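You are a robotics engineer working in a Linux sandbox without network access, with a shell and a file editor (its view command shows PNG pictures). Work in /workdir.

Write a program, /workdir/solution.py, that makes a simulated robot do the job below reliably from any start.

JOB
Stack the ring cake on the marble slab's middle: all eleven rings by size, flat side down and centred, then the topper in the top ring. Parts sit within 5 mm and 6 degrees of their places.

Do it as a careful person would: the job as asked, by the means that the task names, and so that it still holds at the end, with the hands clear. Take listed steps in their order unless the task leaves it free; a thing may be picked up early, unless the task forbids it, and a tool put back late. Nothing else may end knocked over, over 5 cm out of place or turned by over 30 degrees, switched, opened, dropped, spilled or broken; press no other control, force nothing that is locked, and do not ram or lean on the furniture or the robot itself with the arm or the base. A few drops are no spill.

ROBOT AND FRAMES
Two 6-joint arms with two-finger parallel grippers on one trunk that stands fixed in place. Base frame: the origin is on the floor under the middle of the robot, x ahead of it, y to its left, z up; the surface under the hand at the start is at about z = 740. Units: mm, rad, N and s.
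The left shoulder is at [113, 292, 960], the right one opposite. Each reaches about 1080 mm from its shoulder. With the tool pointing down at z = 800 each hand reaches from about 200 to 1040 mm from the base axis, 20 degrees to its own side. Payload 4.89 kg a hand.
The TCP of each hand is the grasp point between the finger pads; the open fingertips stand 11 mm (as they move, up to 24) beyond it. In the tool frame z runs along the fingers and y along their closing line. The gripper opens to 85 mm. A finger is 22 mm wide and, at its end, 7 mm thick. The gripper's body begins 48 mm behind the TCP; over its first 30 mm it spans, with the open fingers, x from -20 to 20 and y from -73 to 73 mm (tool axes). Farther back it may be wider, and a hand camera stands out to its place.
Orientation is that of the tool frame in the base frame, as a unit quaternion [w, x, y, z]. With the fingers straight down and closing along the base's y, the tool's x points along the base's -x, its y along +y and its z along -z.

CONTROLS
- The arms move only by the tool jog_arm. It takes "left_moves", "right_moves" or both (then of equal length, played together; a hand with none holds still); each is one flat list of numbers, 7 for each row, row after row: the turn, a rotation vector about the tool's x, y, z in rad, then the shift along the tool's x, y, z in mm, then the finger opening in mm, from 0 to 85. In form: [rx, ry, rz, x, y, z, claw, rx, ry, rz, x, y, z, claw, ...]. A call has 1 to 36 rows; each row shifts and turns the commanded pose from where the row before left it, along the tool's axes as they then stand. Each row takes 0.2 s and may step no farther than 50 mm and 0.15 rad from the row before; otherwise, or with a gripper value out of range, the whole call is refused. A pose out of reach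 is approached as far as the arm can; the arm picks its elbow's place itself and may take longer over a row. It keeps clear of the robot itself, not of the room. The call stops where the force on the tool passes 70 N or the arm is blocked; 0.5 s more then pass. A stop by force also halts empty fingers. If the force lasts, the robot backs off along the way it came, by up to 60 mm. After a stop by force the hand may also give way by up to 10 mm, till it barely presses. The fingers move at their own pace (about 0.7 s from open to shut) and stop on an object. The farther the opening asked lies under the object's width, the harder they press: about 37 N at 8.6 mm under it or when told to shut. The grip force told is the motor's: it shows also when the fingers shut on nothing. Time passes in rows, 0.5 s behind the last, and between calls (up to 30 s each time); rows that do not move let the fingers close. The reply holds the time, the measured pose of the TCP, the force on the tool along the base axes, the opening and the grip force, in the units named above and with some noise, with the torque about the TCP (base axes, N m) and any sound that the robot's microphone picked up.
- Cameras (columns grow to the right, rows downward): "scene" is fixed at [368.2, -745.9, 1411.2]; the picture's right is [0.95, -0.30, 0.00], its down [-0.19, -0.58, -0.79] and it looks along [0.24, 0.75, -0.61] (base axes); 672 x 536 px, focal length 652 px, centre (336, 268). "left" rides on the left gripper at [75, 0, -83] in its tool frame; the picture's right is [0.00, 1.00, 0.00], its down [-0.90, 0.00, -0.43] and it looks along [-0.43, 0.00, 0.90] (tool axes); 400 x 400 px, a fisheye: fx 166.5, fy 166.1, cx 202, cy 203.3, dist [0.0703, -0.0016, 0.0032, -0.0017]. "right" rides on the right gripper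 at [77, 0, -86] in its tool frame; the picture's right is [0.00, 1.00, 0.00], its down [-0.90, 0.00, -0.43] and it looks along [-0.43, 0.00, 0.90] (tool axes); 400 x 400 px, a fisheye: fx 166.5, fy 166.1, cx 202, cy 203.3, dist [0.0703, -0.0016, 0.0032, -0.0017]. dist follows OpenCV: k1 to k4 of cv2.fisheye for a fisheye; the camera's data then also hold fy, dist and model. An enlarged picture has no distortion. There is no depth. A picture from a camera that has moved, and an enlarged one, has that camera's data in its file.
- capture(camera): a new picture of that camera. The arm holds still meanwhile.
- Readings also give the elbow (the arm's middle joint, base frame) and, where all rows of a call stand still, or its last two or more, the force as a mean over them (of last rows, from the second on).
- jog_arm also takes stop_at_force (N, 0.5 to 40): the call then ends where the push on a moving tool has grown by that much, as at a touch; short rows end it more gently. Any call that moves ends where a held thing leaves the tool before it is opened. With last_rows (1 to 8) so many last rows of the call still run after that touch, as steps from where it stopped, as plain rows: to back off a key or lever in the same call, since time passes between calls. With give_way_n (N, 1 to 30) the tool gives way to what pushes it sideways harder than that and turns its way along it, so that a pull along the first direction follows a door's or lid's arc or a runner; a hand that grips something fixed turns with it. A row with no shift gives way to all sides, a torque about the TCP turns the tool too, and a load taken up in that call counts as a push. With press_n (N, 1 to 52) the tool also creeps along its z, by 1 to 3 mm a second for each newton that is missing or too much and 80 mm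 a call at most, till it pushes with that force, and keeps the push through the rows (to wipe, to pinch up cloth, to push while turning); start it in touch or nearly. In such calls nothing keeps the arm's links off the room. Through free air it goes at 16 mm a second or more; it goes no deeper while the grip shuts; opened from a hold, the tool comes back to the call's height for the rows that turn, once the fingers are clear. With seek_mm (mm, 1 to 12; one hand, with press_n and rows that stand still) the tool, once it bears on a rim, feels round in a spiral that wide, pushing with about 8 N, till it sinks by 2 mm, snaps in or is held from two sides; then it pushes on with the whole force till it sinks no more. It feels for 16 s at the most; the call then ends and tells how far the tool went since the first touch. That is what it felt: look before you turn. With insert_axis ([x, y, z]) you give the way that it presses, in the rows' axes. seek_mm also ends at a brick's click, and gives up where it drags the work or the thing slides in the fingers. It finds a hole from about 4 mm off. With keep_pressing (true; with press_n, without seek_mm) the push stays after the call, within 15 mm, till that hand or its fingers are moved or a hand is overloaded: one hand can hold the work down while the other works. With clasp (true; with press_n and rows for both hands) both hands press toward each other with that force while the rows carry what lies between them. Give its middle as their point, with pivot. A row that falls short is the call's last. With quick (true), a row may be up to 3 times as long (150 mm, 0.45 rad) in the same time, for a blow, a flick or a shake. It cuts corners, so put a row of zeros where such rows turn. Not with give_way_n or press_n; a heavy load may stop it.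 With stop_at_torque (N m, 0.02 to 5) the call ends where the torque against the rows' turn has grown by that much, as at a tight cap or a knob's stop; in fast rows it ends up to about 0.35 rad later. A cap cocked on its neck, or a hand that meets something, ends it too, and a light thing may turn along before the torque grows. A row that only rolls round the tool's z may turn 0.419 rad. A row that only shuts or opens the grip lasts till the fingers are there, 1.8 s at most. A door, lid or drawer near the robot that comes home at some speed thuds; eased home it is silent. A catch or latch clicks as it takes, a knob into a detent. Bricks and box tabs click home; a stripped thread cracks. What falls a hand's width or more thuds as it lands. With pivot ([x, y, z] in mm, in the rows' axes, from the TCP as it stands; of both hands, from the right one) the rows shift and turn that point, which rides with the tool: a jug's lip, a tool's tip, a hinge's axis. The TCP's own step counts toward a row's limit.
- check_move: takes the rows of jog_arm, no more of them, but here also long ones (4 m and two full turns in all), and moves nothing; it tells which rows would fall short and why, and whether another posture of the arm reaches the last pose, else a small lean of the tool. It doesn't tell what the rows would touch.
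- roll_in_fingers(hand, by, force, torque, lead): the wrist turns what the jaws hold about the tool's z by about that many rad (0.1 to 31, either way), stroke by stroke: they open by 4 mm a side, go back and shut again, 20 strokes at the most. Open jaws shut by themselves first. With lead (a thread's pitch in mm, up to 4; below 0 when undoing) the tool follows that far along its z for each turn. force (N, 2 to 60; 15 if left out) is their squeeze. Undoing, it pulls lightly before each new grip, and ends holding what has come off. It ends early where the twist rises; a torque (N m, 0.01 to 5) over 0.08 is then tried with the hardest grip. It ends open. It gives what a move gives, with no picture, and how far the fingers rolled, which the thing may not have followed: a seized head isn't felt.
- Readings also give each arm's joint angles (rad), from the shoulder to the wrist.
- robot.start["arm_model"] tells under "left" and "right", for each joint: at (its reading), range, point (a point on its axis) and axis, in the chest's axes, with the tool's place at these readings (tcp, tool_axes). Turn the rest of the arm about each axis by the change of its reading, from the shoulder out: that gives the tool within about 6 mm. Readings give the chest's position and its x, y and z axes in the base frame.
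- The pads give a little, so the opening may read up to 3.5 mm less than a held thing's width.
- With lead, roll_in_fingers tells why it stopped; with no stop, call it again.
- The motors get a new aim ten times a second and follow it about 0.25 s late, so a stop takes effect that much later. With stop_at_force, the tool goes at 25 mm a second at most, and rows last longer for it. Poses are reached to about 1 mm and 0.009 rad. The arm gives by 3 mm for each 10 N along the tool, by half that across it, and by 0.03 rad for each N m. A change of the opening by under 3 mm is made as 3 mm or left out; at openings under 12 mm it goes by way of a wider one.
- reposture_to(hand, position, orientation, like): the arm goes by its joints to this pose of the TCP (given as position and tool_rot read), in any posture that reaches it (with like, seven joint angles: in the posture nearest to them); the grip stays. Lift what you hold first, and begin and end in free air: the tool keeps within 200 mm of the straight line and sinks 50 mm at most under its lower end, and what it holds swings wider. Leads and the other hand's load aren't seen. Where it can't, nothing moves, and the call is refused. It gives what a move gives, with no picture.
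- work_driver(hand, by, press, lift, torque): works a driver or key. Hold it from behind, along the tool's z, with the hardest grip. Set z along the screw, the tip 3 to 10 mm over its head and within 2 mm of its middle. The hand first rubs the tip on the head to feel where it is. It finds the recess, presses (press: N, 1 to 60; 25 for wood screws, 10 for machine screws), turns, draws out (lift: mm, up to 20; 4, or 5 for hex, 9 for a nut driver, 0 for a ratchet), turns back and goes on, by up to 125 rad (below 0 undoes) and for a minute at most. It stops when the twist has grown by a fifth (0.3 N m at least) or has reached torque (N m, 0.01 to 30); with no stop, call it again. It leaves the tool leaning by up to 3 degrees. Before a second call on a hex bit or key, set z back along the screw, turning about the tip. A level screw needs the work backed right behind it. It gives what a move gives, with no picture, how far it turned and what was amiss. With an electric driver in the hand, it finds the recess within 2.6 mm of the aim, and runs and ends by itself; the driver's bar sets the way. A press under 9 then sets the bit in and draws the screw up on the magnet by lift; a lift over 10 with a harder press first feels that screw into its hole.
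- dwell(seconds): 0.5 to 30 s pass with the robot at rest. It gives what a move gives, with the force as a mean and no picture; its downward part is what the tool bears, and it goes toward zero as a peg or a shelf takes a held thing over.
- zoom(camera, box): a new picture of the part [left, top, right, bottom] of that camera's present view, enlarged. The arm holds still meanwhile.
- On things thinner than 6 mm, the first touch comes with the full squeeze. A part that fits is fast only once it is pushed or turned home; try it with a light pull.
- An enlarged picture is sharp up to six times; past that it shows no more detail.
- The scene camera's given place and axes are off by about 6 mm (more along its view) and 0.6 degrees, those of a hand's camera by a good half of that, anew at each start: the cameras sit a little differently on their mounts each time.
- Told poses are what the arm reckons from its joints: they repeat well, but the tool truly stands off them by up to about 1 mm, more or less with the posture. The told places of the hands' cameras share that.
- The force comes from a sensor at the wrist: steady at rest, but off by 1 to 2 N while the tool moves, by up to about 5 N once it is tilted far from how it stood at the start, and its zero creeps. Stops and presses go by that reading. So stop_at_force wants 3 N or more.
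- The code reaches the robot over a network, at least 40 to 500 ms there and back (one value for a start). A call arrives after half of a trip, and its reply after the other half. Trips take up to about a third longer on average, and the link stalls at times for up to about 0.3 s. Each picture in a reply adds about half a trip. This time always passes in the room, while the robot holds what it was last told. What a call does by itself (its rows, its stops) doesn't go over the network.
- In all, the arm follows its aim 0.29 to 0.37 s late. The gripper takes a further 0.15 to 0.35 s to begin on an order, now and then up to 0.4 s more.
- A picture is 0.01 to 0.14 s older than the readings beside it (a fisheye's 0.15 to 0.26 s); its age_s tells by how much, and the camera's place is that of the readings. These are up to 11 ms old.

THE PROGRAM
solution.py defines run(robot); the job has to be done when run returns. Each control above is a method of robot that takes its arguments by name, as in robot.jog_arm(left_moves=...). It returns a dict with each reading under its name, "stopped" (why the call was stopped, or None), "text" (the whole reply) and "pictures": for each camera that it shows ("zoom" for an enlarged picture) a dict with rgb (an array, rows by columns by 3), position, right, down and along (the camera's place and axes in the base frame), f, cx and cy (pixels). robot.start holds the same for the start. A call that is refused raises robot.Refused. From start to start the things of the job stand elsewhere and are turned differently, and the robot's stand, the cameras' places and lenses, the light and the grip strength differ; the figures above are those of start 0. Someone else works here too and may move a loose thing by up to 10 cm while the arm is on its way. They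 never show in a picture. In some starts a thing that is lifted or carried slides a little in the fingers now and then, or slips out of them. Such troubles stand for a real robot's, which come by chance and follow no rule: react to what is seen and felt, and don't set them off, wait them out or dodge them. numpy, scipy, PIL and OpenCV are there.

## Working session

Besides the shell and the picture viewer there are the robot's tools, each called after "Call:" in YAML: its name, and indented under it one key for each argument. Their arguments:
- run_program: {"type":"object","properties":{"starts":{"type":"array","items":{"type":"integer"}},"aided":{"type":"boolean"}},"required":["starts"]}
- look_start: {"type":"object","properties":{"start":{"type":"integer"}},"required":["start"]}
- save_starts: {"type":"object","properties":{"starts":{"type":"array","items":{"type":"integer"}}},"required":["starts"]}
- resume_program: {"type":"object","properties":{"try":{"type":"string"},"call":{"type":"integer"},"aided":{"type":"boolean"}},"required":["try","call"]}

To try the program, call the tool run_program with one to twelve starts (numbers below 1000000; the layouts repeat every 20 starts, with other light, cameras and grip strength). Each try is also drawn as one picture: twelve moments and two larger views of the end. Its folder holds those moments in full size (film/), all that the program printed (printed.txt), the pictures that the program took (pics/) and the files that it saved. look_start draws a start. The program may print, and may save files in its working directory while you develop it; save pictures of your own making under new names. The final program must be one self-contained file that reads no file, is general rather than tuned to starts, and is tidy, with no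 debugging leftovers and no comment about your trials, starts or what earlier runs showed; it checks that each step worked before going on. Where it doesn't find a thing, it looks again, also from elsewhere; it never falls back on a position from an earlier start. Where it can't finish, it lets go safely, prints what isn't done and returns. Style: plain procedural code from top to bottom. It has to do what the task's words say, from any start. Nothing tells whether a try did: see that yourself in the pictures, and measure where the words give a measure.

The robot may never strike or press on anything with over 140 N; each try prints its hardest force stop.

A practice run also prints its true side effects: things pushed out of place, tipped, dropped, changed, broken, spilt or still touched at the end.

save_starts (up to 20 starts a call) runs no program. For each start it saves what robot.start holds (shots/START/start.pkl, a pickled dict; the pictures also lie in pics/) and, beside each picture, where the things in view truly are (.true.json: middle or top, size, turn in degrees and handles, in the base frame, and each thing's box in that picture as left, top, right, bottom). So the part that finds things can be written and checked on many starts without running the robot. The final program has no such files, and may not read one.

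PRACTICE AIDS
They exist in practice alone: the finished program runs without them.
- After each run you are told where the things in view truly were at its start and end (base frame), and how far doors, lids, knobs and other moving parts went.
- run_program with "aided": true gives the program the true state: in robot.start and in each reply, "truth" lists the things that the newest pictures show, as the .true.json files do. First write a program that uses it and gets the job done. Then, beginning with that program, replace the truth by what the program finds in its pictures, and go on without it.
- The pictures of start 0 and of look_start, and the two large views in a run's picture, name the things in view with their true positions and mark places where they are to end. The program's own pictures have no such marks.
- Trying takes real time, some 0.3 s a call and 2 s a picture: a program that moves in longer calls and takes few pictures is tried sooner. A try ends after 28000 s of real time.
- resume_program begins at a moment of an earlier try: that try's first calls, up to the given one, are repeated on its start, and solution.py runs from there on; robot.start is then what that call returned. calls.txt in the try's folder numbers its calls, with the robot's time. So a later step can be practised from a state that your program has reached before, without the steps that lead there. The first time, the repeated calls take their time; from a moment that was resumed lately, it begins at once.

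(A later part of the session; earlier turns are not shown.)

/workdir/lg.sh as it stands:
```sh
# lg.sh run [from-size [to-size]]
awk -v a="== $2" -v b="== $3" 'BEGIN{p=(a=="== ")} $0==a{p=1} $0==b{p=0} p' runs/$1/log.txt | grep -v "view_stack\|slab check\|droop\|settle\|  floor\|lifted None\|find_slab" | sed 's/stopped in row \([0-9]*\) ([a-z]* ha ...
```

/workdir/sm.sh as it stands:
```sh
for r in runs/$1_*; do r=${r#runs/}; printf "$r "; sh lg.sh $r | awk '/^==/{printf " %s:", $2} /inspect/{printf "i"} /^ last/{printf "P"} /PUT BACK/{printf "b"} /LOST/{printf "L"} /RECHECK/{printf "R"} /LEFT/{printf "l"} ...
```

Call:
run_program:
  starts: [100,101,102,103,104,105,106,107,108,109]
  aided: true

```text
start 100: the program ran to its end; ended at 799 s after 381 calls; force stops 0; side effects: none; picture: runs/047_start100/film.png
truly, at the start (base frame, mm): marble cake slab middle [552.0, 62.0, 749.0], turned -91.0 degrees; cake ring middle [680.0, 432.0, 752.0], turned 94.0 degrees; cake ring middle [698.0, -271.0, 752.0], turned 130.0 degrees; cake ring middle [565.0, 294.0, 752.0], turned 174.0 degrees; cake ring middle [568.0, -131.0, 752.0], turned -150.0 degrees; cake ring middle [714.0, -121.0, 752.0], turned -110.0 degrees; cake ring middle [714.0, 284.0, 752.0], turned -66.0 degrees; cake ring middle [563.0, -305.0, 752.0], turned -30.0 degrees; cake ring middle [533.0, 453.0, 752.0], turned 14.0 degrees; cake ring middle [680.0, 432.0, 752.0], turned 54.0 degrees; cake ring middle [698.0, -271.0, 752.0], turned 90.0 degrees; cake ring middle [565.0, 294.0, 752.0], turned 134.0 degrees; chocolate topper middle [513.0, -221.0, 765.0], turned 90.0 degrees; black baking sheet middle [638.0, -205.0, 744.0], turned -90.0 degrees; grey baking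 sheet middle [626.0, 369.0, 744.0], turned -86.0 degrees; ring cake leaflet middle [917.0, 95.0, 873.0], turned -89.0 degrees
truly, at the end (base frame, mm): marble cake slab middle [552.0, 62.0, 749.0], turned -91.0 degrees; cake ring middle [553.0, 61.0, 766.0], turned 93.0 degrees; cake ring middle [552.0, 62.0, 782.0], turned 130.0 degrees; cake ring middle [552.0, 62.0, 798.0], turned 173.0 degrees; cake ring middle [553.0, 63.0, 814.0], turned -151.0 degrees; cake ring middle [552.0, 63.0, 830.0], turned -110.0 degrees; cake ring middle [554.0, 62.0, 846.0], turned -66.0 degrees; cake ring middle [552.0, 62.0, 862.0], turned -29.0 degrees; cake ring middle [552.0, 61.0, 878.0], turned 15.0 degrees; cake ring middle [553.0, 62.0, 894.0], turned 55.0 degrees; cake ring middle [550.0, 61.0, 910.0], turned 91.0 degrees; cake ring middle [552.0, 62.0, 926.0], turned 135.0 degrees; chocolate topper middle [552.0, 62.0, 943.0], turned 91.0 degrees; grey baking sheet middle [626.0, 369.0, 744.0], turned -86.0 degrees; black baking sheet middle [638.0, -205.0, 744.0], turned -90.0 degrees; yellow prep bowl middle [546.0, -663.0, 764.0], turned 90.0 degrees
The cake is stacked.

start 101: the program ran to its end; ended at 773 s after 351 calls; force stops 0; side effects: none; picture: runs/047_start101/film.png
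truly, at the start (base frame, mm): marble cake slab middle [626.0, 20.0, 749.0], turned -87.0 degrees; cake ring middle [746.0, 375.0, 752.0], turned 90.0 degrees; cake ring middle [748.0, -321.0, 752.0], turned 130.0 degrees; cake ring middle [622.0, 245.0, 752.0], turned 170.0 degrees; cake ring middle [618.0, -181.0, 752.0], turned -150.0 degrees; cake ring middle [764.0, -171.0, 752.0], turned -110.0 degrees; cake ring middle [770.0, 225.0, 752.0], turned -70.0 degrees; cake ring middle [613.0, -355.0, 752.0], turned -30.0 degrees; cake ring middle [600.0, 405.0, 752.0], turned 10.0 degrees; cake ring middle [746.0, 375.0, 752.0], turned 50.0 degrees; cake ring middle [748.0, -321.0, 752.0], turned 90.0 degrees; cake ring middle [622.0, 245.0, 752.0], turned 130.0 degrees; chocolate topper middle [563.0, -271.0, 765.0], turned 90.0 degrees; grey baking sheet middle [688.0, 315.0, 744.0], turned -90.0 degrees; black baking sheet middle [688.0, -255.0, 744.0], turned -90.0 degrees
truly, at the end (base frame, mm): marble cake slab middle [626.0, 20.0, 749.0], turned -87.0 degrees; cake ring middle [625.0, 21.0, 766.0], turned 90.0 degrees; cake ring middle [625.0, 19.0, 782.0], turned 131.0 degrees; cake ring middle [625.0, 21.0, 798.0], turned 170.0 degrees; cake ring middle [627.0, 20.0, 814.0], turned -150.0 degrees; cake ring middle [626.0, 19.0, 830.0], turned -110.0 degrees; cake ring middle [627.0, 20.0, 846.0], turned -71.0 degrees; cake ring middle [625.0, 21.0, 862.0], turned -30.0 degrees; cake ring middle [627.0, 20.0, 878.0], turned 10.0 degrees; cake ring middle [626.0, 20.0, 894.0], turned 49.0 degrees; cake ring middle [626.0, 20.0, 910.0], turned 90.0 degrees; cake ring middle [627.0, 19.0, 926.0], turned 131.0 degrees; chocolate topper middle [626.0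, 18.0, 943.0], turned 90.0 degrees; grey baking sheet middle [688.0, 315.0, 744.0], turned -90.0 degrees; black baking sheet middle [688.0, -255.0, 744.0], turned -90.0 degrees
The cake is stacked.

start 102: the program ran to its end; ended at 695 s after 340 calls; force stops 0; side effects: none; picture: runs/047_start102/film.png
truly, at the start (base frame, mm): marble cake slab middle [599.0, -29.0, 749.0], turned -95.0 degrees; cake ring middle [742.0, 319.0, 752.0], turned 90.0 degrees; cake ring middle [748.0, -371.0, 752.0], turned 130.0 degrees; cake ring middle [619.0, 188.0, 752.0], turned 170.0 degrees; cake ring middle [618.0, -231.0, 752.0], turned -150.0 degrees; cake ring middle [764.0, -221.0, 752.0], turned -110.0 degrees; cake ring middle [767.0, 169.0, 752.0], turned -70.0 degrees; cake ring middle [613.0, -405.0, 752.0], turned -30.0 degrees; cake ring middle [597.0, 366.0, 752.0], turned -110.0 degrees; cake ring middle [742.0, 319.0, 752.0], turned 50.0 degrees; cake ring middle [748.0, -371.0, 752.0], turned 90.0 degrees; cake ring middle [619.0, 188.0, 752.0], turned 130.0 degrees; chocolate topper middle [563.0, -321.0, 765.0], turned 90.0 degrees; black baking sheet middle [688.0, -305.0, 744.0], turned -90.0 degrees; grey baking sheet middle [684.0, 258.0, 744.0], turned -90.0 degrees; ring cake leaflet middle [969.0, -27.0, 873.0], turned -89.0 degrees
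truly, at the end (base frame, mm): marble cake slab middle [599.0, -29.0, 749.0], turned -95.0 degrees; cake ring middle [600.0, -28.0, 766.0], turned 91.0 degrees; cake ring middle [599.0, -30.0, 782.0], turned 131.0 degrees; cake ring middle [601.0, -28.0, 798.0], turned 170.0 degrees; cake ring middle [599.0, -30.0, 814.0], turned -149.0 degrees; cake ring middle [599.0, -30.0, 830.0], turned -110.0 degrees; cake ring middle [600.0, -27.0, 846.0], turned -69.0 degrees; cake ring middle [600.0, -29.0, 862.0], turned -31.0 degrees; cake ring middle [601.0, -28.0, 878.0], turned -110.0 degrees; cake ring middle [599.0, -28.0, 894.0], turned 50.0 degrees; cake ring middle [599.0, -27.0, 910.0], turned 90.0 degrees; cake ring middle [601.0, -28.0, 926.0], turned 126.0 degrees; chocolate topper middle [601.0, -29.0, 943.0], turned 90.0 degrees; grey baking sheet middle [684.0, 258.0, 744.0], turned -90.0 degrees; black baking sheet middle [688.0, -305.0, 744.0], turned -90.0 degrees
The cake is stacked.

start 103: the program ran to its end; ended at 772 s after 400 calls; force stops 0; side effects: none; picture: runs/047_start103/film.png
truly, at the start (base frame, mm): marble cake slab middle [622.0, 24.0, 749.0], turned -86.0 degrees; cake ring middle [736.0, 392.0, 752.0], turned 93.0 degrees; cake ring middle [750.0, -330.0, 752.0], turned 129.0 degrees; cake ring middle [619.0, 255.0, 752.0], turned 173.0 degrees; cake ring middle [624.0, -187.0, 752.0], turned -151.0 degrees; cake ring middle [770.0, -181.0, 752.0], turned -111.0 degrees; cake ring middle [768.0, 243.0, 752.0], turned -67.0 degrees; cake ring middle [614.0, -361.0, 752.0], turned -31.0 degrees; cake ring middle [588.0, 414.0, 752.0], turned 13.0 degrees; cake ring middle [736.0, 392.0, 752.0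], turned 53.0 degrees; cake ring middle [750.0, -330.0, 752.0], turned 89.0 degrees; cake ring middle [619.0, 255.0, 752.0], turned 133.0 degrees; chocolate topper middle [566.0, -275.0, 765.0], turned 89.0 degrees; black baking sheet middle [692.0, -263.0, 744.0], turned -91.0 degrees; grey baking sheet middle [681.0, 329.0, 744.0], turned -87.0 degrees; ring cake leaflet middle [967.0, -6.0, 873.0], turned -89.0 degrees
truly, at the end (base frame, mm): marble cake slab middle [622.0, 24.0, 749.0], turned -86.0 degrees; cake ring middle [623.0, 24.0, 766.0], turned 93.0 degrees; cake ring middle [622.0, 23.0, 782.0], turned 129.0 degrees; cake ring middle [622.0, 24.0, 798.0], turned 174.0 degrees; cake ring middle [622.0, 25.0, 814.0], turned -151.0 degrees; cake ring middle [624.0, 25.0, 830.0], turned -113.0 degrees; cake ring middle [622.0, 23.0, 846.0], turned -68.0 degrees; cake ring middle [622.0, 25.0, 862.0], turned -32.0 degrees; cake ring middle [623.0, 23.0, 878.0], turned 13.0 degrees; cake ring middle [622.0, 23.0, 894.0], turned 52.0 degrees; cake ring middle [624.0, 24.0, 910.0], turned 89.0 degrees; cake ring middle [623.0, 22.0, 926.0], turned 133.0 degrees; chocolate topper middle [623.0, 22.0, 943.0], turned 88.0 degrees; grey baking sheet middle [681.0, 329.0, 744.0], turned -87.0 degrees; black baking sheet middle [692.0, -263.0, 744.0], turned -91.0 degrees
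The cake is stacked.

start 104: the program ran to its end; ended at 625 s after 335 calls; force stops 0; side effects: none; picture: runs/047_start104/film.png
truly, at the start (base frame, mm): marble cake slab middle [549.0, 81.0, 749.0], turned -100.0 degrees; cake ring middle [700.0, 439.0, 752.0], turned 90.0 degrees; cake ring middle [698.0, -271.0, 752.0], turned 130.0 degrees; cake ring middle [576.0, 309.0, 752.0], turned 170.0 degrees; cake ring middle [568.0, -131.0, 752.0], turned -150.0 degrees; cake ring middle [714.0, -121.0, 752.0], turned -110.0 degrees; cake ring middle [723.0, 289.0, 752.0], turned -70.0 degrees; cake ring middle [563.0, -305.0, 752.0], turned -30.0 degrees; cake ring middle [552.0, 495.0, 752.0], turned -11.0 degrees; cake ring middle [700.0, 439.0, 752.0], turned 50.0 degrees; cake ring middle [698.0, -271.0, 752.0], turned 90.0 degrees; cake ring middle [576.0, 309.0, 752.0], turned 130.0 degrees; chocolate topper middle [513.0, -221.0, 765.0], turned 90.0 degrees; grey baking sheet middle [642.0, 379.0, 744.0], turned -90.0 degrees; black baking sheet middle [638.0, -205.0, 744.0], turned -90.0 degrees
truly, at the end (base frame, mm): marble cake slab middle [549.0, 81.0, 749.0], turned -100.0 degrees; cake ring middle [549.0, 81.0, 766.0], turned 90.0 degrees; cake ring middle [547.0, 83.0, 782.0], turned 131.0 degrees; cake ring middle [551.0, 80.0, 798.0], turned 171.0 degrees; cake ring middle [549.0, 82.0, 814.0], turned -150.0 degrees; cake ring middle [548.0, 82.0, 830.0], turned -109.0 degrees; cake ring middle [550.0, 81.0, 846.0], turned -71.0 degrees; cake ring middle [548.0, 82.0, 862.0], turned -30.0 degrees; cake ring middle [549.0, 80.0, 878.0], turned -11.0 degrees; cake ring middle [549.0, 81.0, 894.0], turned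 49.0 degrees; cake ring middle [548.0, 82.0, 910.0], turned 86.0 degrees; cake ring middle [549.0, 80.0, 926.0], turned 130.0 degrees; chocolate topper middle [548.0, 80.0, 943.0], turned 90.0 degrees; grey baking sheet middle [642.0, 379.0, 744.0], turned -90.0 degrees; black baking sheet middle [638.0, -205.0, 744.0], turned -90.0 degrees; yellow prep bowl middle [546.0, -663.0, 764.0], turned 90.0 degrees
The cake is stacked.

start 105: the program ran to its end; ended at 793 s after 401 calls; force stops 0; side effects: none; picture: runs/047_start105/film.png
truly, at the start (base frame, mm): marble cake slab middle [592.0, -10.0, 749.0], turned -90.0 degrees; cake ring middle [746.0, 325.0, 752.0], turned 90.0 degrees; cake ring middle [743.0, -375.0, 752.0], turned 128.0 degrees; cake ring middle [622.0, 195.0, 752.0], turned 170.0 degrees; cake ring middle [619.0, -230.0, 752.0], turned -152.0 degrees; cake ring middle [765.0, -226.0, 752.0], turned -112.0 degrees; cake ring middle [770.0, 175.0, 752.0], turned -70.0 degrees; cake ring middle [607.0, -404.0, 752.0], turned -32.0 degrees; cake ring middle [600.0, 355.0, 752.0], turned 10.0 degrees; cake ring middle [746.0, 325.0, 752.0], turned 50.0 degrees; cake ring middle [743.0, -375.0, 752.0], turned 88.0 degrees; cake ring middle [622.0, 195.0, 752.0], turned 130.0 degrees; chocolate topper middle [560.0, -318.0, 765.0], turned 88.0 degrees; grey baking sheet middle [688.0, 265.0, 744.0], turned -90.0 degrees; black baking sheet middle [686.0, -307.0, 744.0], turned -92.0 degrees
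truly, at the end (base frame, mm): marble cake slab middle [592.0, -10.0, 749.0], turned -90.0 degrees; cake ring middle [592.0, -11.0, 766.0], turned 87.0 degrees; cake ring middle [592.0, -8.0, 782.0], turned 127.0 degrees; cake ring middle [590.0, -10.0, 798.0], turned 171.0 degrees; cake ring middle [592.0, -9.0, 814.0], turned -152.0 degrees; cake ring middle [591.0, -10.0, 830.0], turned -112.0 degrees; cake ring middle [591.0, -11.0, 846.0], turned -69.0 degrees; cake ring middle [591.0, -9.0, 862.0], turned -29.0 degrees; cake ring middle [590.0, -10.0, 878.0], turned 10.0 degrees; cake ring middle [590.0, -9.0, 894.0], turned 48.0 degrees; cake ring middle [592.0, -9.0, 910.0], turned 88.0 degrees; cake ring middle [591.0, -9.0, 926.0], turned 130.0 degrees; chocolate topper middle [592.0, -10.0, 943.0], turned 87.0 degrees; grey baking sheet middle [688.0, 265.0, 744.0], turned -90.0 degrees; black baking sheet middle [686.0, -307.0, 744.0], turned -92.0 degrees
The cake is stacked.

start 106: the program ran to its end; ended at 821 s after 385 calls; force stops 0; side effects: none; picture: runs/047_start106/film.png
truly, at the start (base frame, mm): marble cake slab middle [751.0, -24.0, 749.0], turned -80.0 degrees; cake ring middle [845.0, 339.0, 752.0], turned 88.0 degrees; cake ring middle [848.0, -371.0, 752.0], turned 130.0 degrees; cake ring middle [718.0, 213.0, 752.0], turned 168.0 degrees; cake ring middle [718.0, -231.0, 752.0], turned -150.0 degrees; cake ring middle [864.0, -221.0, 752.0], turned -110.0 degrees; cake ring middle [883.0, 178.0, 752.0], turned -24.0 degrees; cake ring middle [713.0, -405.0, 752.0], turned -30.0 degrees; cake ring middle [677.0, 380.0, 752.0], turned -59.0 degrees; cake ring middle [845.0, 339.0, 752.0], turned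 48.0 degrees; cake ring middle [848.0, -371.0, 752.0], turned 90.0 degrees; cake ring middle [718.0, 213.0, 752.0], turned 128.0 degrees; chocolate topper middle [663.0, -321.0, 765.0], turned 90.0 degrees; grey baking sheet middle [786.0, 281.0, 744.0], turned -92.0 degrees; black baking sheet middle [788.0, -305.0, 744.0], turned -90.0 degrees
truly, at the end (base frame, mm): marble cake slab middle [751.0, -24.0, 749.0], turned -80.0 degrees; cake ring middle [751.0, -24.0, 766.0], turned 88.0 degrees; cake ring middle [752.0, -23.0, 782.0], turned 130.0 degrees; cake ring middle [752.0, -23.0, 798.0], turned 168.0 degrees; cake ring middle [752.0, -23.0, 814.0], turned -149.0 degrees; cake ring middle [752.0, -23.0, 830.0], turned -109.0 degrees; cake ring middle [751.0, -25.0, 846.0], turned -24.0 degrees; cake ring middle [752.0, -24.0, 862.0], turned -34.0 degrees; cake ring middle [751.0, -24.0, 878.0], turned -59.0 degrees; cake ring middle [749.0, -24.0, 894.0], turned 47.0 degrees; cake ring middle [751.0, -23.0, 910.0], turned 88.0 degrees; cake ring middle [752.0, -24.0, 926.0], turned 127.0 degrees; chocolate topper middle [752.0, -24.0, 943.0], turned 90.0 degrees; grey baking sheet middle [786.0, 281.0, 744.0], turned -92.0 degrees
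The cake is stacked.

start 107: the program ran to its end; ended at 837 s after 441 calls; force stops 0; side effects: none; picture: runs/047_start107/film.png
truly, at the start (base frame, mm): marble cake slab middle [546.0, -78.0, 749.0], turned -83.0 degrees; cake ring middle [695.0, 290.0, 752.0], turned 91.0 degrees; cake ring middle [698.0, -421.0, 752.0], turned 130.0 degrees; cake ring middle [574.0, 157.0, 752.0], turned 171.0 degrees; cake ring middle [568.0, -281.0, 752.0], turned -150.0 degrees; cake ring middle [714.0, -271.0, 752.0], turned -110.0 degrees; cake ring middle [723.0, 140.0, 752.0], turned -69.0 degrees; cake ring middle [563.0, -455.0, 752.0], turned -30.0 degrees; cake ring middle [549.0, 316.0, 752.0], turned 11.0 degrees; cake ring middle [695.0, 290.0, 752.0], turned 51.0 degrees; cake ring middle [698.0, -421.0, 752.0], turned 90.0 degrees; cake ring middle [574.0, 157.0, 752.0], turned 131.0 degrees; chocolate topper middle [513.0, -371.0, 765.0], turned 90.0 degrees; black baking sheet middle [638.0, -355.0, 744.0], turned -90.0 degrees; ring cake leaflet middle [918.0, -148.0, 873.0], turned -91.0 degrees; grey baking sheet middle [639.0, 228.0, 744.0], turned -89.0 degrees
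truly, at the end (base frame, mm): marble cake slab middle [546.0, -78.0, 749.0], turned -83.0 degrees; cake ring middle [546.0, -77.0, 766.0], turned 91.0 degrees; cake ring middle [545.0, -78.0, 782.0], turned 129.0 degrees; cake ring middle [553.0, -87.0, 798.0], turned 162.0 degrees; cake ring middle [546.0, -76.0, 814.0], turned -148.0 degrees; cake ring middle [545.0, -77.0, 830.0], turned -110.0 degrees; cake ring middle [547.0, -78.0, 846.0], turned -70.0 degrees; cake ring middle [545.0, -77.0, 862.0], turned -30.0 degrees; cake ring middle [545.0, -78.0, 878.0], turned 11.0 degrees; cake ring middle [547.0, -79.0, 894.0], turned 51.0 degrees; cake ring middle [544.0, -77.0, 910.0], turned 90.0 degrees; cake ring middle [545.0, -76.0, 926.0], turned 128.0 degrees; chocolate topper middle [544.0, -75.0, 943.0], turned 90.0 degrees; black baking sheet middle [638.0, -355.0, 744.0], turned -90.0 degrees; grey baking sheet middle [639.0, 228.0, 744.0], turned -89.0 degrees
The cake is stacked.

start 108: the program ran to its end; ended at 743 s after 363 calls; force stops 0; side effects: none; picture: runs/047_start108/film.png
truly, at the start (base frame, mm): marble cake slab middle [583.0, -69.0, 749.0], turned 172.0 degrees; cake ring middle [739.0, 286.0, 752.0], turned 94.0 degrees; cake ring middle [747.0, -428.0, 752.0], turned 128.0 degrees; cake ring middle [625.0, 148.0, 752.0], turned 174.0 degrees; cake ring middle [621.0, -284.0, 752.0], turned -152.0 degrees; cake ring middle [767.0, -279.0, 752.0], turned -112.0 degrees; cake ring middle [774.0, 139.0, 752.0], turned -66.0 degrees; cake ring middle [611.0, -458.0, 752.0], turned -32.0 degrees; cake ring middle [581.0, 298.0, 752.0], turned 156.0 degrees; cake ring middle [739.0, 286.0, 752.0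], turned 54.0 degrees; cake ring middle [747.0, -428.0, 752.0], turned 88.0 degrees; cake ring middle [625.0, 148.0, 752.0], turned 134.0 degrees; chocolate topper middle [563.0, -373.0, 765.0], turned 88.0 degrees; grey baking sheet middle [686.0, 222.0, 744.0], turned -86.0 degrees; black baking sheet middle [689.0, -360.0, 744.0], turned -92.0 degrees
truly, at the end (base frame, mm): marble cake slab middle [583.0, -69.0, 749.0], turned 172.0 degrees; cake ring middle [584.0, -69.0, 766.0], turned 94.0 degrees; cake ring middle [582.0, -69.0, 782.0], turned 127.0 degrees; cake ring middle [585.0, -71.0, 798.0], turned 175.0 degrees; cake ring middle [582.0, -68.0, 814.0], turned -151.0 degrees; cake ring middle [584.0, -68.0, 830.0], turned -113.0 degrees; cake ring middle [585.0, -70.0, 846.0], turned -66.0 degrees; cake ring middle [583.0, -69.0, 862.0], turned -30.0 degrees; cake ring middle [582.0, -70.0, 878.0], turned 156.0 degrees; cake ring middle [583.0, -70.0, 894.0], turned 54.0 degrees; cake ring middle [584.0, -70.0, 910.0], turned 86.0 degrees; cake ring middle [583.0, -69.0, 926.0], turned 147.0 degrees; chocolate topper middle [582.0, -69.0, 943.0], turned 90.0 degrees; black baking sheet middle [689.0, -360.0, 744.0], turned -92.0 degrees; grey baking sheet middle [686.0, 222.0, 744.0], turned -86.0 degrees
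The cake is stacked.

start 109: the program ran to its end; ended at 1250 s after 587 calls; force stops 0; side effects: none; picture: runs/047_start109/film.png
truly, at the start (base frame, mm): marble cake slab middle [635.0, -13.0, 749.0], turned -93.0 degrees; cake ring middle [746.0, 325.0, 752.0], turned 90.0 degrees; cake ring middle [730.0, -383.0, 752.0], turned 124.0 degrees; cake ring middle [622.0, 195.0, 752.0], turned 170.0 degrees; cake ring middle [615.0, -230.0, 752.0], turned -156.0 degrees; cake ring middle [762.0, -235.0, 752.0], turned -116.0 degrees; cake ring middle [770.0, 175.0, 752.0], turned -70.0 degrees; cake ring middle [592.0, -402.0, 752.0], turned -36.0 degrees; cake ring middle [600.0, 355.0, 752.0], turned 10.0 degrees; cake ring middle [746.0, 325.0, 752.0], turned 50.0 degrees; cake ring middle [730.0, -383.0, 752.0], turned 84.0 degrees; cake ring middle [622.0, 195.0, 752.0], turned 130.0 degrees; chocolate topper middle [551.0, -313.0, 765.0], turned 84.0 degrees; black baking sheet middle [677.0, -311.0, 744.0], turned -96.0 degrees; grey baking sheet middle [688.0, 265.0, 744.0], turned -90.0 degrees
truly, at the end (base frame, mm): marble cake slab middle [635.0, -13.0, 749.0], turned -93.0 degrees; cake ring middle [637.0, -13.0, 766.0], turned 90.0 degrees; cake ring middle [654.0, -11.0, 781.0], turned 139.0 degrees; cake ring middle [633.0, -14.0, 797.0], turned 147.0 degrees; cake ring middle [634.0, -15.0, 813.0], turned -156.0 degrees; cake ring middle [634.0, -15.0, 829.0], turned -112.0 degrees; cake ring middle [637.0, -13.0, 845.0], turned -66.0 degrees; cake ring middle [635.0, -14.0, 861.0], turned -36.0 degrees; cake ring middle [637.0, -13.0, 877.0], turned 10.0 degrees; cake ring middle [638.0, -14.0, 893.0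], turned 50.0 degrees; cake ring middle [636.0, -15.0, 909.0], turned 83.0 degrees; cake ring middle [634.0, -13.0, 925.0], turned 130.0 degrees; chocolate topper middle [634.0, -13.0, 943.0], turned 84.0 degrees; grey baking sheet middle [688.0, 265.0, 744.0], turned -90.0 degrees; black baking sheet middle [677.0, -311.0, 744.0], turned -96.0 degrees
The cake is stacked.
```

```bash
cd /workdir; sh sm.sh 047
```

```text
047_start100  150:. 140:. 130:. 120:. 110:. 100:. 90:. 80:. 70:. 60:iPofsnfs 50:. 36:iPliPl.
047_start101  150:iPofsnfs 140:. 130:. 120:. 110:. 100:. 90:. 80:. 70:. 60:. 50:. 36:.
047_start102  150:. 140:. 130:. 120:. 110:. 100:. 90:. 80:. 70:. 60:. 50:. 36:.
047_start103  150:. 140:iPofsnfsnfs 130:. 120:. 110:iPiPbiPb. 100:. 90:. 80:. 70:. 60:. 50:. 36:.
047_start104  150:. 140:. 130:. 120:. 110:. 100:. 90:. 80:. 70:. 60:. 50:. 36:.
047_start105  150:iPliPl. 140:. 130:. 120:. 110:. 100:. 90:. 80:iPofsnfs 70:. 60:. 50:. 36:.
047_start106  150:. 140:. 130:iPofsnfs 120:. 110:iPbiPb. 100:!. 90:. 80:. 70:. 60:. 50:. 36:.
047_start107  150:. 140:iPofsnfs 130:iPloLfiRfs. 120:iPb. 110:. 100:iPofiRfs. 90:. 80:. 70:. 60:. 50:. 36:.
047_start108  150:. 140:. 130:. 120:. 110:iPb. 100:. 90:. 80:. 70:. 60:. 50:iPofsnfs 36:.
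047_start109  150:. 140:. 130:iPofi. 120:. 110:iPbiPofsiRfsiPbiPbiPofsiRfsiPbiPb. 100:iPb. 90:iPofsnfsnfs 80:. 70:. 60:. 50:iPl. 36:.
```

```bash
cd /workdir && cat mk.sh && wc -l src/*.py && cat src/a_head.py src/b_move.py
```

```text
cd /workdir; cat src/[a-y]_*.py > sv.py; cat src/*_*.py > solution.py; python3 -m py_compile solution.py
   41 src/a_head.py
   95 src/b_move.py
  333 src/c_see.py
  491 src/d_job.py
   82 src/z_dev.py
 1042 total
"""Stack the ring cake on the middle of the marble slab, then set the topper in the top ring."""
import cv2
import numpy as np
from scipy.optimize import least_squares
from scipy.spatial.transform import Rotation

# Sizes and heights in mm. A ring is named by its outer diameter.
RINGS = (150, 140, 130, 120, 110, 100, 90, 80, 70, 60, 50)
TOPPER = 36
PARTS = (*RINGS, TOPPER)
WALL = 16.0
RING_HEIGHT = 16.0
TOPPER_HEIGHT = 43.0
PEG = 12.0
SHEET_FLOOR = 744.0
SLAB_TOP = 758.0
SLAB_RADIUS = 90.0

# An outline is (heights, radii, side): side is 1 for an outer face and -1 for a hole.
SLAB_OUTLINE = (np.array([-16.0, -1.0]), np.array([SLAB_RADIUS, SLAB_RADIUS]), 1)

SIDE = {"left": 1.0, "right": -1.0}
SHOULDER = (113.0, 292.0)
UP = np.array([0.0, 0.0, 1.0])
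LEVEL = np.eye(3)
FINGER_HALF_WIDTH = 11.0
FINGER_THICKNESS = 7.0
CAMERA_IN_TOOL = np.array([76.0, 0.0, -85.0])
HAND_CORNERS = np.array([[102, 0, -80], [70, 0, -80], [-58, 0, -80], [0, 73, -48], [0, -73, -48],
                         [0, 50, 11], [0, -50, 11], [0, 0, 24]])
PIXEL_BELOW_CAMERA = (202, 129)
LIFT = 35.0

random = np.random.default_rng(0)
readings = {}  # the newest value of each reading
aims = {}      # per hand: the commanded position, axes and opening
mounts = {}    # per hand: shift and turn of its camera against the told mount
slabs = {}     # per hand: the middle of the slab's top as that arm reckons it
surveys = {}   # per hand: its newest wide view of the table
stacked = {}   # per part on the stack, from the bottom up: how far it sits off its place
loaded = {}    # per hand that carries a part: the grip, and its pose just after the lift

# ---------------------------------------------------------------- moving

def turn(vector):
    return Rotation.from_rotvec(vector).as_matrix()


def pointing_down(yaw=0.0):
    return turn(yaw * UP) @ np.diag([-1.0, 1.0, -1.0])


def measured_pose(hand):
    w, x, y, z = readings[hand + "_tool_rot"]
    position = np.array(readings[hand + "_position"], float)
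    return position, Rotation.from_quat([x, y, z, w]).as_matrix()


def tip_reach(opening):
    """How far the fingertips stand beyond the TCP at this opening."""
    return float(np.interp(opening, [0, 16, 30, 40, 50, 60, 70, 85],
                           [24.2, 24.1, 23.3, 22.2, 20.7, 18.6, 16.0, 10.6]))


def leg(position=None, axes=None, opening=None, step=40.0):
    """One straight piece of a move; what is left out stays as it is."""
    return position, axes, opening, step


def pause(rows):
    return [leg()] * rows


def move(robot, hand, legs, **options):
    """Run the legs in as few calls as possible. Returns why the arm stopped, or None."""
    position, axes, opening = aims[hand]
    rows = []
    for goal, goal_axes, goal_opening, step in legs:
        goal = position if goal is None else np.array(goal, float)
        goal_axes = axes if goal_axes is None else goal_axes
        opening = opening if goal_opening is None else goal_opening
        spin = Rotation.from_matrix(axes.T @ goal_axes).as_rotvec()
        count = int(np.ceil(max(1, np.linalg.norm(goal - position) / step - 1e-6,
                                np.linalg.norm(spin) / 0.14)))
        for _ in range(count):
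            shift = axes.T @ (goal - position) / count
            rows.append([float(v) for v in (*(spin / count), *shift, opening)])
            axes = axes @ turn(spin / count)
        position, axes = goal, goal_axes
    for first in range(0, len(rows), 36):
        batch = rows[first:first + 36]
        readings.update(robot.jog_arm(**{hand + "_moves": sum(batch, [])}, **options))
        if readings["stopped"]:
            aims[hand] = (*measured_pose(hand), batch[-1][6])
            return readings["stopped"]
    aims[hand] = (position, axes, opening)
    if np.linalg.norm(measured_pose(hand)[0] - position) > 5:
        aims[hand] = (*measured_pose(hand), opening)
        return "the pose was not reached"
    return None


def stack_top():
    return SLAB_TOP + RING_HEIGHT * len(stacked) + (15 if TOPPER in stacked else 0)


def way_to(hand, goal, axes, opening=None):
    """Legs that take a hand to the goal over the top of the stack."""
    start = aims[hand][0]
    height = max(stack_top() + 70, min(start[2], goal[2]))
    return [leg([*start[:2], max(start[2], height)]),
            leg([*goal[:2], max(goal[2], height)], axes, opening),
            leg(goal)]


def park(robot, hand):
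    goal = np.array([450, SIDE[hand] * 380, max(1000, stack_top() + 70)])
    if np.linalg.norm(aims[hand][0] - goal) > 50:
        move(robot, hand, way_to(hand, goal, pointing_down()))


def make_room(robot, hand):
    park(robot, "left" if hand == "right" else "right")


def off_stack(hand, points):
    """About how far points lie outside the stack."""
    radius = 80 - np.maximum(points[..., 2] - SLAB_TOP, 0) * 5 / 16
    sideways = np.linalg.norm(points[..., :2] - slabs[hand][:2], axis=-1) - radius
    return np.maximum(sideways, points[..., 2] - stack_top())


def stack_clearance(hand, position, axes):
    """How far the fingers, the knuckles and the camera of a hand stay from the stack."""
    return off_stack(hand, position + HAND_CORNERS @ axes.T).min()
```

```bash
cd /workdir && cat src/c_see.py
```

```text
# ---------------------------------------------------------------- seeing

def view_of(picture, hand):
    """A picture with the colour measures that tell cake and chocolate from the rest."""
    view = dict(picture, hand=hand)
    rgb = cv2.GaussianBlur(np.asarray(picture["rgb"], np.float32), (0, 0), 0.7)
    red, green, blue = cv2.split(rgb)
    total = red + green + blue + 30
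    view["warm"] = (red - blue) / total
    view["pale"] = -view["warm"]
    view["amber"] = (red - blue) / 255
    view["cocoa"] = 2 * (red - 2 * green + blue) / total
    view["light"] = np.log(total)
    return view


def snap(robot, hand, half=None):
    """A view from the hand's camera: the whole fisheye, or enlarged around the point below."""
    if half is None:
        return view_of(robot.capture(camera=hand)["pictures"][hand], hand)
    u, v = PIXEL_BELOW_CAMERA
    reply = robot.zoom(camera=hand, box=[u - half, v - half, u + half, v + half])
    return view_of(reply["pictures"]["zoom"], hand)


def easy_yaw(hand, spot):
    """A turn of the hand that keeps the TCP within reach while its camera is over a far spot."""
    ahead, aside = spot[0] - SHOULDER[0], spot[1] - SIDE[hand] * SHOULDER[1]
    return 0.0 if np.hypot(ahead + CAMERA_IN_TOOL[0], aside) < 720 else -1.5 * np.sign(aside)


def look_at(robot, hand, spot, distance, half=None, yaw=None, aside=0.0, back=0.0):
    """View a spot from this far above, leaning to the hand's own side or back to the robot."""
    yaw = easy_yaw(hand, spot) if yaw is None else yaw
    tip = turn([-SIDE[hand] * aside, -back, 0])
    axes = tip @ pointing_down(yaw)
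    goal = spot + distance * tip @ UP - axes @ CAMERA_IN_TOOL
    while stacked and stack_clearance(hand, goal, axes) < 40:
        goal = goal + 10 * tip @ UP
    move(robot, hand, way_to(hand, goal, axes, None if hand in loaded else 85) + pause(3))
    return snap(robot, hand, half)


def look_aslant(robot, hand, spot, distance):
    """Two slanting views. The arm leans away from the stack, or, far out, away from the walls."""
    side = 1 if abs(spot[1] - slabs[hand][1]) < 170 else -1
    return [look_at(robot, hand, spot, distance, 80, 0.0, side * aside, back)
            for aside, back in ((0.48, 0.15), (-0.15, 0.5))]


def camera_pose(view, mount=None):
    mount = mounts[view["hand"]] if mount is None else mount
    axes = np.stack([view["right"], view["down"], view["along"]], 1)
    return np.asarray(view["position"], float) + axes @ mount[:3], axes @ turn(mount[3:])


def sample(view, measure, points):
    """A colour measure at points given in the camera's frame; NaN outside the picture."""
    x, y, z = np.moveaxis(points, -1, 0)
    if view.get("dist") is not None:
        radius = np.hypot(x, y) + 1e-9
        angle = np.arctan2(radius, z)
        bent = angle * np.polyval([*view["dist"][::-1], 1], angle ** 2)
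        scale = np.where(angle < 1.3, bent / radius, 1e3)
    else:
        scale = 1 / np.maximum(z, 1e-3)
    u = view["cx"] - 0.5 + view["f"] * scale * x
    v = view["cy"] - 0.5 + (view.get("fy") or view["f"]) * scale * y
    return cv2.remap(view[measure], u.astype(np.float32), v.astype(np.float32),
                     cv2.INTER_LINEAR, borderValue=float("nan"))


def circles(view, measure, height, rims, least_step):
    """The best places, as (score, x, y), for concentric rims (radius, side) at this height.

    The score is the share of the rims across which the measure falls toward their side.
    """
    cell = 1.5
    eye, axes = camera_pose(view)
    steps = np.arange(-200, 201) * cell
    x, y = np.meshgrid(eye[0] + steps, eye[1] + steps)
    plan = sample(view, measure, (np.dstack([x, y, np.full_like(x, height)]) - eye) @ axes)
    plan = cv2.GaussianBlur(plan, (0, 0), 1.0)
    slope = np.nan_to_num(np.gradient(plan)[::-1])
    slope /= np.maximum(cv2.dilate(np.hypot(*slope), np.ones((7, 7))), least_step / 5)
    span = int(max(radius for radius, _ in rims) / cell) + 4
    offset = np.array(np.meshgrid(*[np.arange(-span, span + 1) * cell] * 2))
    distance = np.hypot(*offset) + 1e-6
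    kernel = np.zeros_like(offset)
    for radius, side in rims:
        band = np.exp(-0.5 * ((distance - radius) / 1.2) ** 2)
        kernel -= side * band / band.sum() * offset / distance / len(rims)
    score = sum(cv2.filter2D(s.astype(np.float32), -1, k.astype(np.float32),
                             borderType=cv2.BORDER_CONSTANT) for s, k in zip(slope, kernel))
    found = []
    for _ in range(4):
        best = np.unravel_index(score.argmax(), score.shape)
        found.append((float(score[best]), x[best], y[best]))
        score[np.hypot(x - x[best], y - y[best]) < 20] = -1
    return found


def outlines(size):
    """The outlines of a part, with heights counted from its foot."""
    if size == TOPPER:
        return [(np.array([13.0, 18.0, 24.0]), np.array([17.0, 18.0, 16.5]), 1)]
    heights, inset = np.array([0.0, 6.0, 12.0, 16.0]), np.array([0.0, 0.4, 1.5, 3.5])
    return [(heights, size / 2 - inset, 1), (heights, size / 2 - WALL + inset, -1)]


def candidates(view, size, heights):
    """The best (score, foot) of this part in a view, if it lies at one of these heights."""
    if size == TOPPER:
        measure, middle, rims = "cocoa", 18, [(TOPPER / 2, 1)]
    else:
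        measure, middle, rims = "warm", 8, [(size / 2, 1), (size / 2 - WALL, -1)]
    found = [(score, np.array([x, y, height])) for height in heights
             for score, x, y in circles(view, measure, height + middle, rims, 0.1) if score > 0.15]
    return best_apart(found)[:4]


def best_apart(items):
    """Items (score, place, ...) by falling score, without those close to a better one."""
    kept = []
    for item in sorted(items, key=lambda item: -item[0]):
        if all(np.linalg.norm((item[1] - other[1])[:2]) > 15 for other in kept):
            kept.append(item)
    return kept


def best_tilted(views, size, poses):
    """Improve rough poses of a ring (middle, tilt) by trial. Returns the best (score, foot, frame).

    The score tells how clearly a band of cake runs along the ring's wall in the views.
    """
    angles = np.arange(32) * np.pi / 16
    circle = np.stack([np.cos(angles), np.sin(angles), 0 * angles], 1)
    for spread in (1.0, 0.7, 0.5, 0.3, 0.0):
        frames = turn(poses[:, 3:] @ np.eye(2, 3))
        spokes = circle @ frames.transpose(0, 2, 1)
        wall = poses[:, None, :3] + (size - WALL) / 2 * spokes
        scores = np.minimum(off_stack(views[0]["hand"], wall).min(1) + 5, 0) / 20
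        for view in views:
            eye, axes = camera_pose(view)
            points = (wall - eye) @ axes
            across = np.cross(np.roll(spokes, 8, 1) @ axes, points)
            across /= np.linalg.norm(across, axis=2, keepdims=True)
            a, b, c, d = (sample(view, "amber", points + k * across) for k in (-11, -5, 5, 11))
            steps = np.nan_to_num(np.clip(np.array([b - a, c - d]) / 0.12, -0.5, 1))
            scores += steps.mean((0, 2)) / len(views)
        best = np.argsort(-scores)[:200]
        found = [(scores[k], poses[k, :3] - RING_HEIGHT / 2 * frames[k, :, 2], frames[k]) for k in best]
        poses = np.repeat(poses[best], 20, 0)
        poses += spread * random.normal(0, [3, 3, 3, 0.1, 0.1], poses.shape)
    return best_apart(found)[:2]


def poses_against_stack(hand, size):
    """Rough poses of a ring that stands on the table or the slab and leans on the stack."""
    bearing, distance, floor, tilt = random.uniform(
        [0, 50, SHEET_FLOOR - 4, 0.1], [2 * np.pi, SLAB_RADIUS + size / 2, SLAB_TOP + 2, 1.2], (30000, 4)).T
    x, y, _ = slabs[hand]
    return np.stack([x + distance * np.cos(bearing), y + distance * np.sin(bearing),
                     floor + size / 2 * np.sin(tilt) + RING_HEIGHT / 2 * np.cos(tilt),
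                     -tilt * np.sin(bearing), tilt * np.cos(bearing)], 1)


def poses_around(spot):
    return random.uniform([-20, -20, -10, -0.9, -0.9], [20, 20, 35, 0.9, 0.9], (20000, 5)) + [*spot, 0, 0]


def trace(view, measure, origin, frame, outline, reach, least_step, mount=None, shoulders=False):
    """Rays, in the camera's frame, to the strongest edge near an outline on each of 120 spokes.

    With shoulders, only those spokes are used on which the ray slants away from the face, so
    that neither the icing nor a ring below makes the edge. Their number is returned too.
    """
    eye, axes = camera_pose(view, mount)
    local_eye = np.linalg.solve(frame, eye - origin)
    angles = np.arange(120) * 2 * np.pi / 120
    spokes = np.stack([np.cos(angles), np.sin(angles), 0 * angles], 1)
    heights, radii, side = outline
    gain = local_eye[2] / (local_eye[2] - heights)
    centres = local_eye[:2] * (1 - gain[:, None])
    along = spokes[:, :2] @ centres.T
    cuts = along + np.sqrt(np.maximum(along ** 2 - (centres ** 2).sum(1) + (radii * gain) ** 2, 0))
    expected = side * np.max(side * cuts, 1)
    slant = side * (expected - spokes @ local_eye) / local_eye[2]
    used = slant > (-np.inf if not shoulders else 0.3 if side > 0 else 0.07)

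    def rays_at(offsets):
        points = spokes[:, None] * (expected[:, None] + side * offsets)[..., None]
        return (points @ frame.T + origin - eye) @ axes

    pitch, width = 0.25, 6
    offsets = np.arange(-reach - 1.5, reach + 1.6, pitch)
    sums = np.pad(np.cumsum(sample(view, measure, rays_at(offsets)), 1), ((0, 0), (1, 0)))
    drop = (2 * sums[:, width:-width] - sums[:, :-2 * width] - sums[:, 2 * width:]) / width
    in_view = np.isfinite(drop).all(1)
    drop = np.nan_to_num(drop)
    best = drop.argmax(1)
    inside = (best > 0) & (best < drop.shape[1] - 1)
    best = np.clip(best, 1, drop.shape[1] - 2)
    before, peak, after = (drop[np.arange(120), best + k] for k in (-1, 0, 1))
    fine = np.clip(0.5 * (before - after) / np.minimum(before - 2 * peak + after, -1e-9), -1, 1)
    rays = rays_at((offsets[0] + (best + fine + width - 0.5) * pitch)[:, None])[:, 0]
    return rays[used & in_view & inside & (peak > least_step)], used.sum()


def misses(view, rays, origin, frame, outline, mount=None):
    """By how many mm each ray passes clear of an outline."""
    eye, axes = camera_pose(view, mount)
    to_local = np.linalg.inv(frame)
    eye, rays = to_local @ (eye - origin), rays @ (to_local @ axes).T
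    heights, radii, side = outline
    run_out = (heights - eye[2]) / rays[:, 2:]
    distance = np.hypot(eye[0] + run_out * rays[:, :1], eye[1] + run_out * rays[:, 1:2])
    return np.min(side * (distance - radii), 1)


def fit(views, measure, shape, guess, slack, reaches, least_step, shoulders=False):
    """Fit shape(values) -> (origin, frame, outlines, mount) to the edges in the views.

    Each value may stray from its guess by about its slack. Returns the values and the share of
    the outlines that the edges bear out.
    """
    guess, slack = np.array(guess, float), np.array(slack, float)
    values = guess

    def errors(trial):
        origin, frame, lines, mount = shape(trial)
        return np.concatenate([misses(view, rays, origin, frame, lines[k], mount)
                               for view, k, rays, _ in edges])

    def softened(trial, scale):
        miss = errors(trial)
        miss = np.sign(miss) * scale * np.sqrt(np.log1p((miss / scale) ** 2))
        return np.concatenate([miss, (trial - guess) / slack])

    for reach in reaches:
        origin, frame, lines, mount = shape(values)
        edges = [(view, k, *trace(view, measure, origin, frame, line, reach, least_step, mount,
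                                  shoulders))
                 for view in views for k, line in enumerate(lines)]
        values = least_squares(softened, values, args=(max(0.6, reach / 6),), x_scale=slack,
                               max_nfev=40).x
    return values, np.sum(np.abs(errors(values)) < 1.5) / max(sum(edge[3] for edge in edges), 1)


def fit_slab(view, guess, reaches=(8, 3, 2.5)):
    def shape(values):
        return np.array([*values, guess[2]]), LEVEL, [SLAB_OUTLINE], None
    values, share = fit([view], "pale", shape, guess[:2], [30, 30], reaches, 0.015)
    return np.array([*values, guess[2]]), share


def fit_part(views, size, foot, frame=LEVEL, reaches=(9, 6, 3, 2), rise=0.01, lean=1e-4, wider=5):
    """A part's foot and frame, how much wider it looks, and the share of it seen.

    Its height, tilt and width may stray from the guess by about rise, lean and wider.
    """
    def shape(values):
        lines = [(heights, radii + values[5] / 2 + side * values[6], side)
                 for heights, radii, side in outlines(size)]
        return foot + values[:3], turn([*values[3:5], 0]) @ frame, lines, None
    values, share = fit(views, "cocoa" if size == TOPPER else "warm", shape, np.zeros(7),
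                        [30, 30, rise, lean, lean, wider, 2], reaches, 0.03)
    return *shape(values)[:2], values[5], share


def oval(along, across):
    """The stretch of a ring that is slightly out of round."""
    return np.array([[1 + along, across, 0], [across, 1 - along, 0], [0, 0, 1]])


def fit_pose(views, size, foot, frame):
    """A ring's foot and frame from its shoulders, how much wider it looks, and the share seen."""
    def shape(values):
        lines = [(heights, radii + values[5] / 2, side) for heights, radii, side in outlines(size)]
        return foot + values[:3], turn([*values[3:5], 0]) @ frame @ oval(*values[6:]), lines, None
    values, share = fit(views, "amber", shape, np.zeros(8), [30, 30, 20, 0.2, 0.2, 5, 0.003, 0.003],
                        (8, 5, 3, 2), 0.04, shoulders=True)
    return foot + values[:3], turn([*values[3:5], 0]) @ frame, values[5], share


def fit_hole(view, size, guess):
    """The foot of the stack's top ring from its hole, how much wider that looks, and the share seen."""
    heights, radii, side = outlines(size)[1]

    def shape(values):
        lines = [(heights, radii + values[2], side)]
        return np.array([*values[:2], guess[2]]), oval(*values[3:]), lines, None
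    values, share = fit([view], "amber", shape, [*guess[:2], 1, 0, 0], [30, 30, 2, 0.003, 0.003],
                        (min(14, radii[0] - 2), 6, 3, 2), 0.05)
    return np.array([*values[:2], guess[2]]), 2 * (values[2] - 1), share


def lobe_angle(view, size, foot, frame):
    """A ring's wall has eight faint lobes. Returns the angle of one in the ring's frame."""
    eye, axes = camera_pose(view)
    local_eye, wave = frame.T @ (eye - foot), 0
    for outline in outlines(size):
        rays, _ = trace(view, "amber", foot, frame, outline, 3, 0.03)
        bulge = outline[2] * misses(view, rays, foot, frame, outline)
        rays = rays @ axes.T @ frame
        x, y, _ = (local_eye - rays * local_eye[2] / rays[:, 2:]).T
        phases = np.outer(np.arctan2(y, x), [0, 1, 2, 3, 4, 8])
        terms = np.hstack([np.cos(phases), np.sin(phases)])
        weights = np.ones(len(rays))
        for _ in range(4):
            parts = np.linalg.lstsq(terms * weights[:, None], bulge * weights, rcond=1e-3)[0]
            weights = 1 / np.hypot(1, (bulge - terms @ parts) / 0.25)
        wave += parts[5] + 1j * parts[11]
    return np.angle(wave) / 8


def fit_droop(view, size, held):
    """The angle by which the far side of a pinched ring hangs down."""
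    position, axes = measured_pose(view["hand"])
    half_height = RING_HEIGHT / 2 * UP

    def shape(values):
        droop, roll, slide, squash, blur = values
        frame = turn([droop, roll, 0]) @ np.diag([1, squash, -1])
        foot = [slide, 0, held[2]] - half_height + frame @ ([0, held[1], 0] - half_height)
        lines = [(h, radii + side * blur, side) for h, radii, side in outlines(size)]
        return position + axes @ foot, axes @ frame, lines, None
    fits = [fit([view], "warm", shape, [np.sign(held[1]) * droop, 0, 0, 0.8, 0],
                [0.2, 0.05, 1.5, 0.1, 0.5], (12, 8, 4, 2.5), 0.03) for droop in (0.0, 0.25)]
    values, _ = max(fits, key=lambda result: result[1])
    log('  droop', [('%.2f %.2f %.1f %.2f %.1f' % tuple(v), '%.2f' % sh) for v, sh in fits])
    return values[0] * np.sign(held[1])
```

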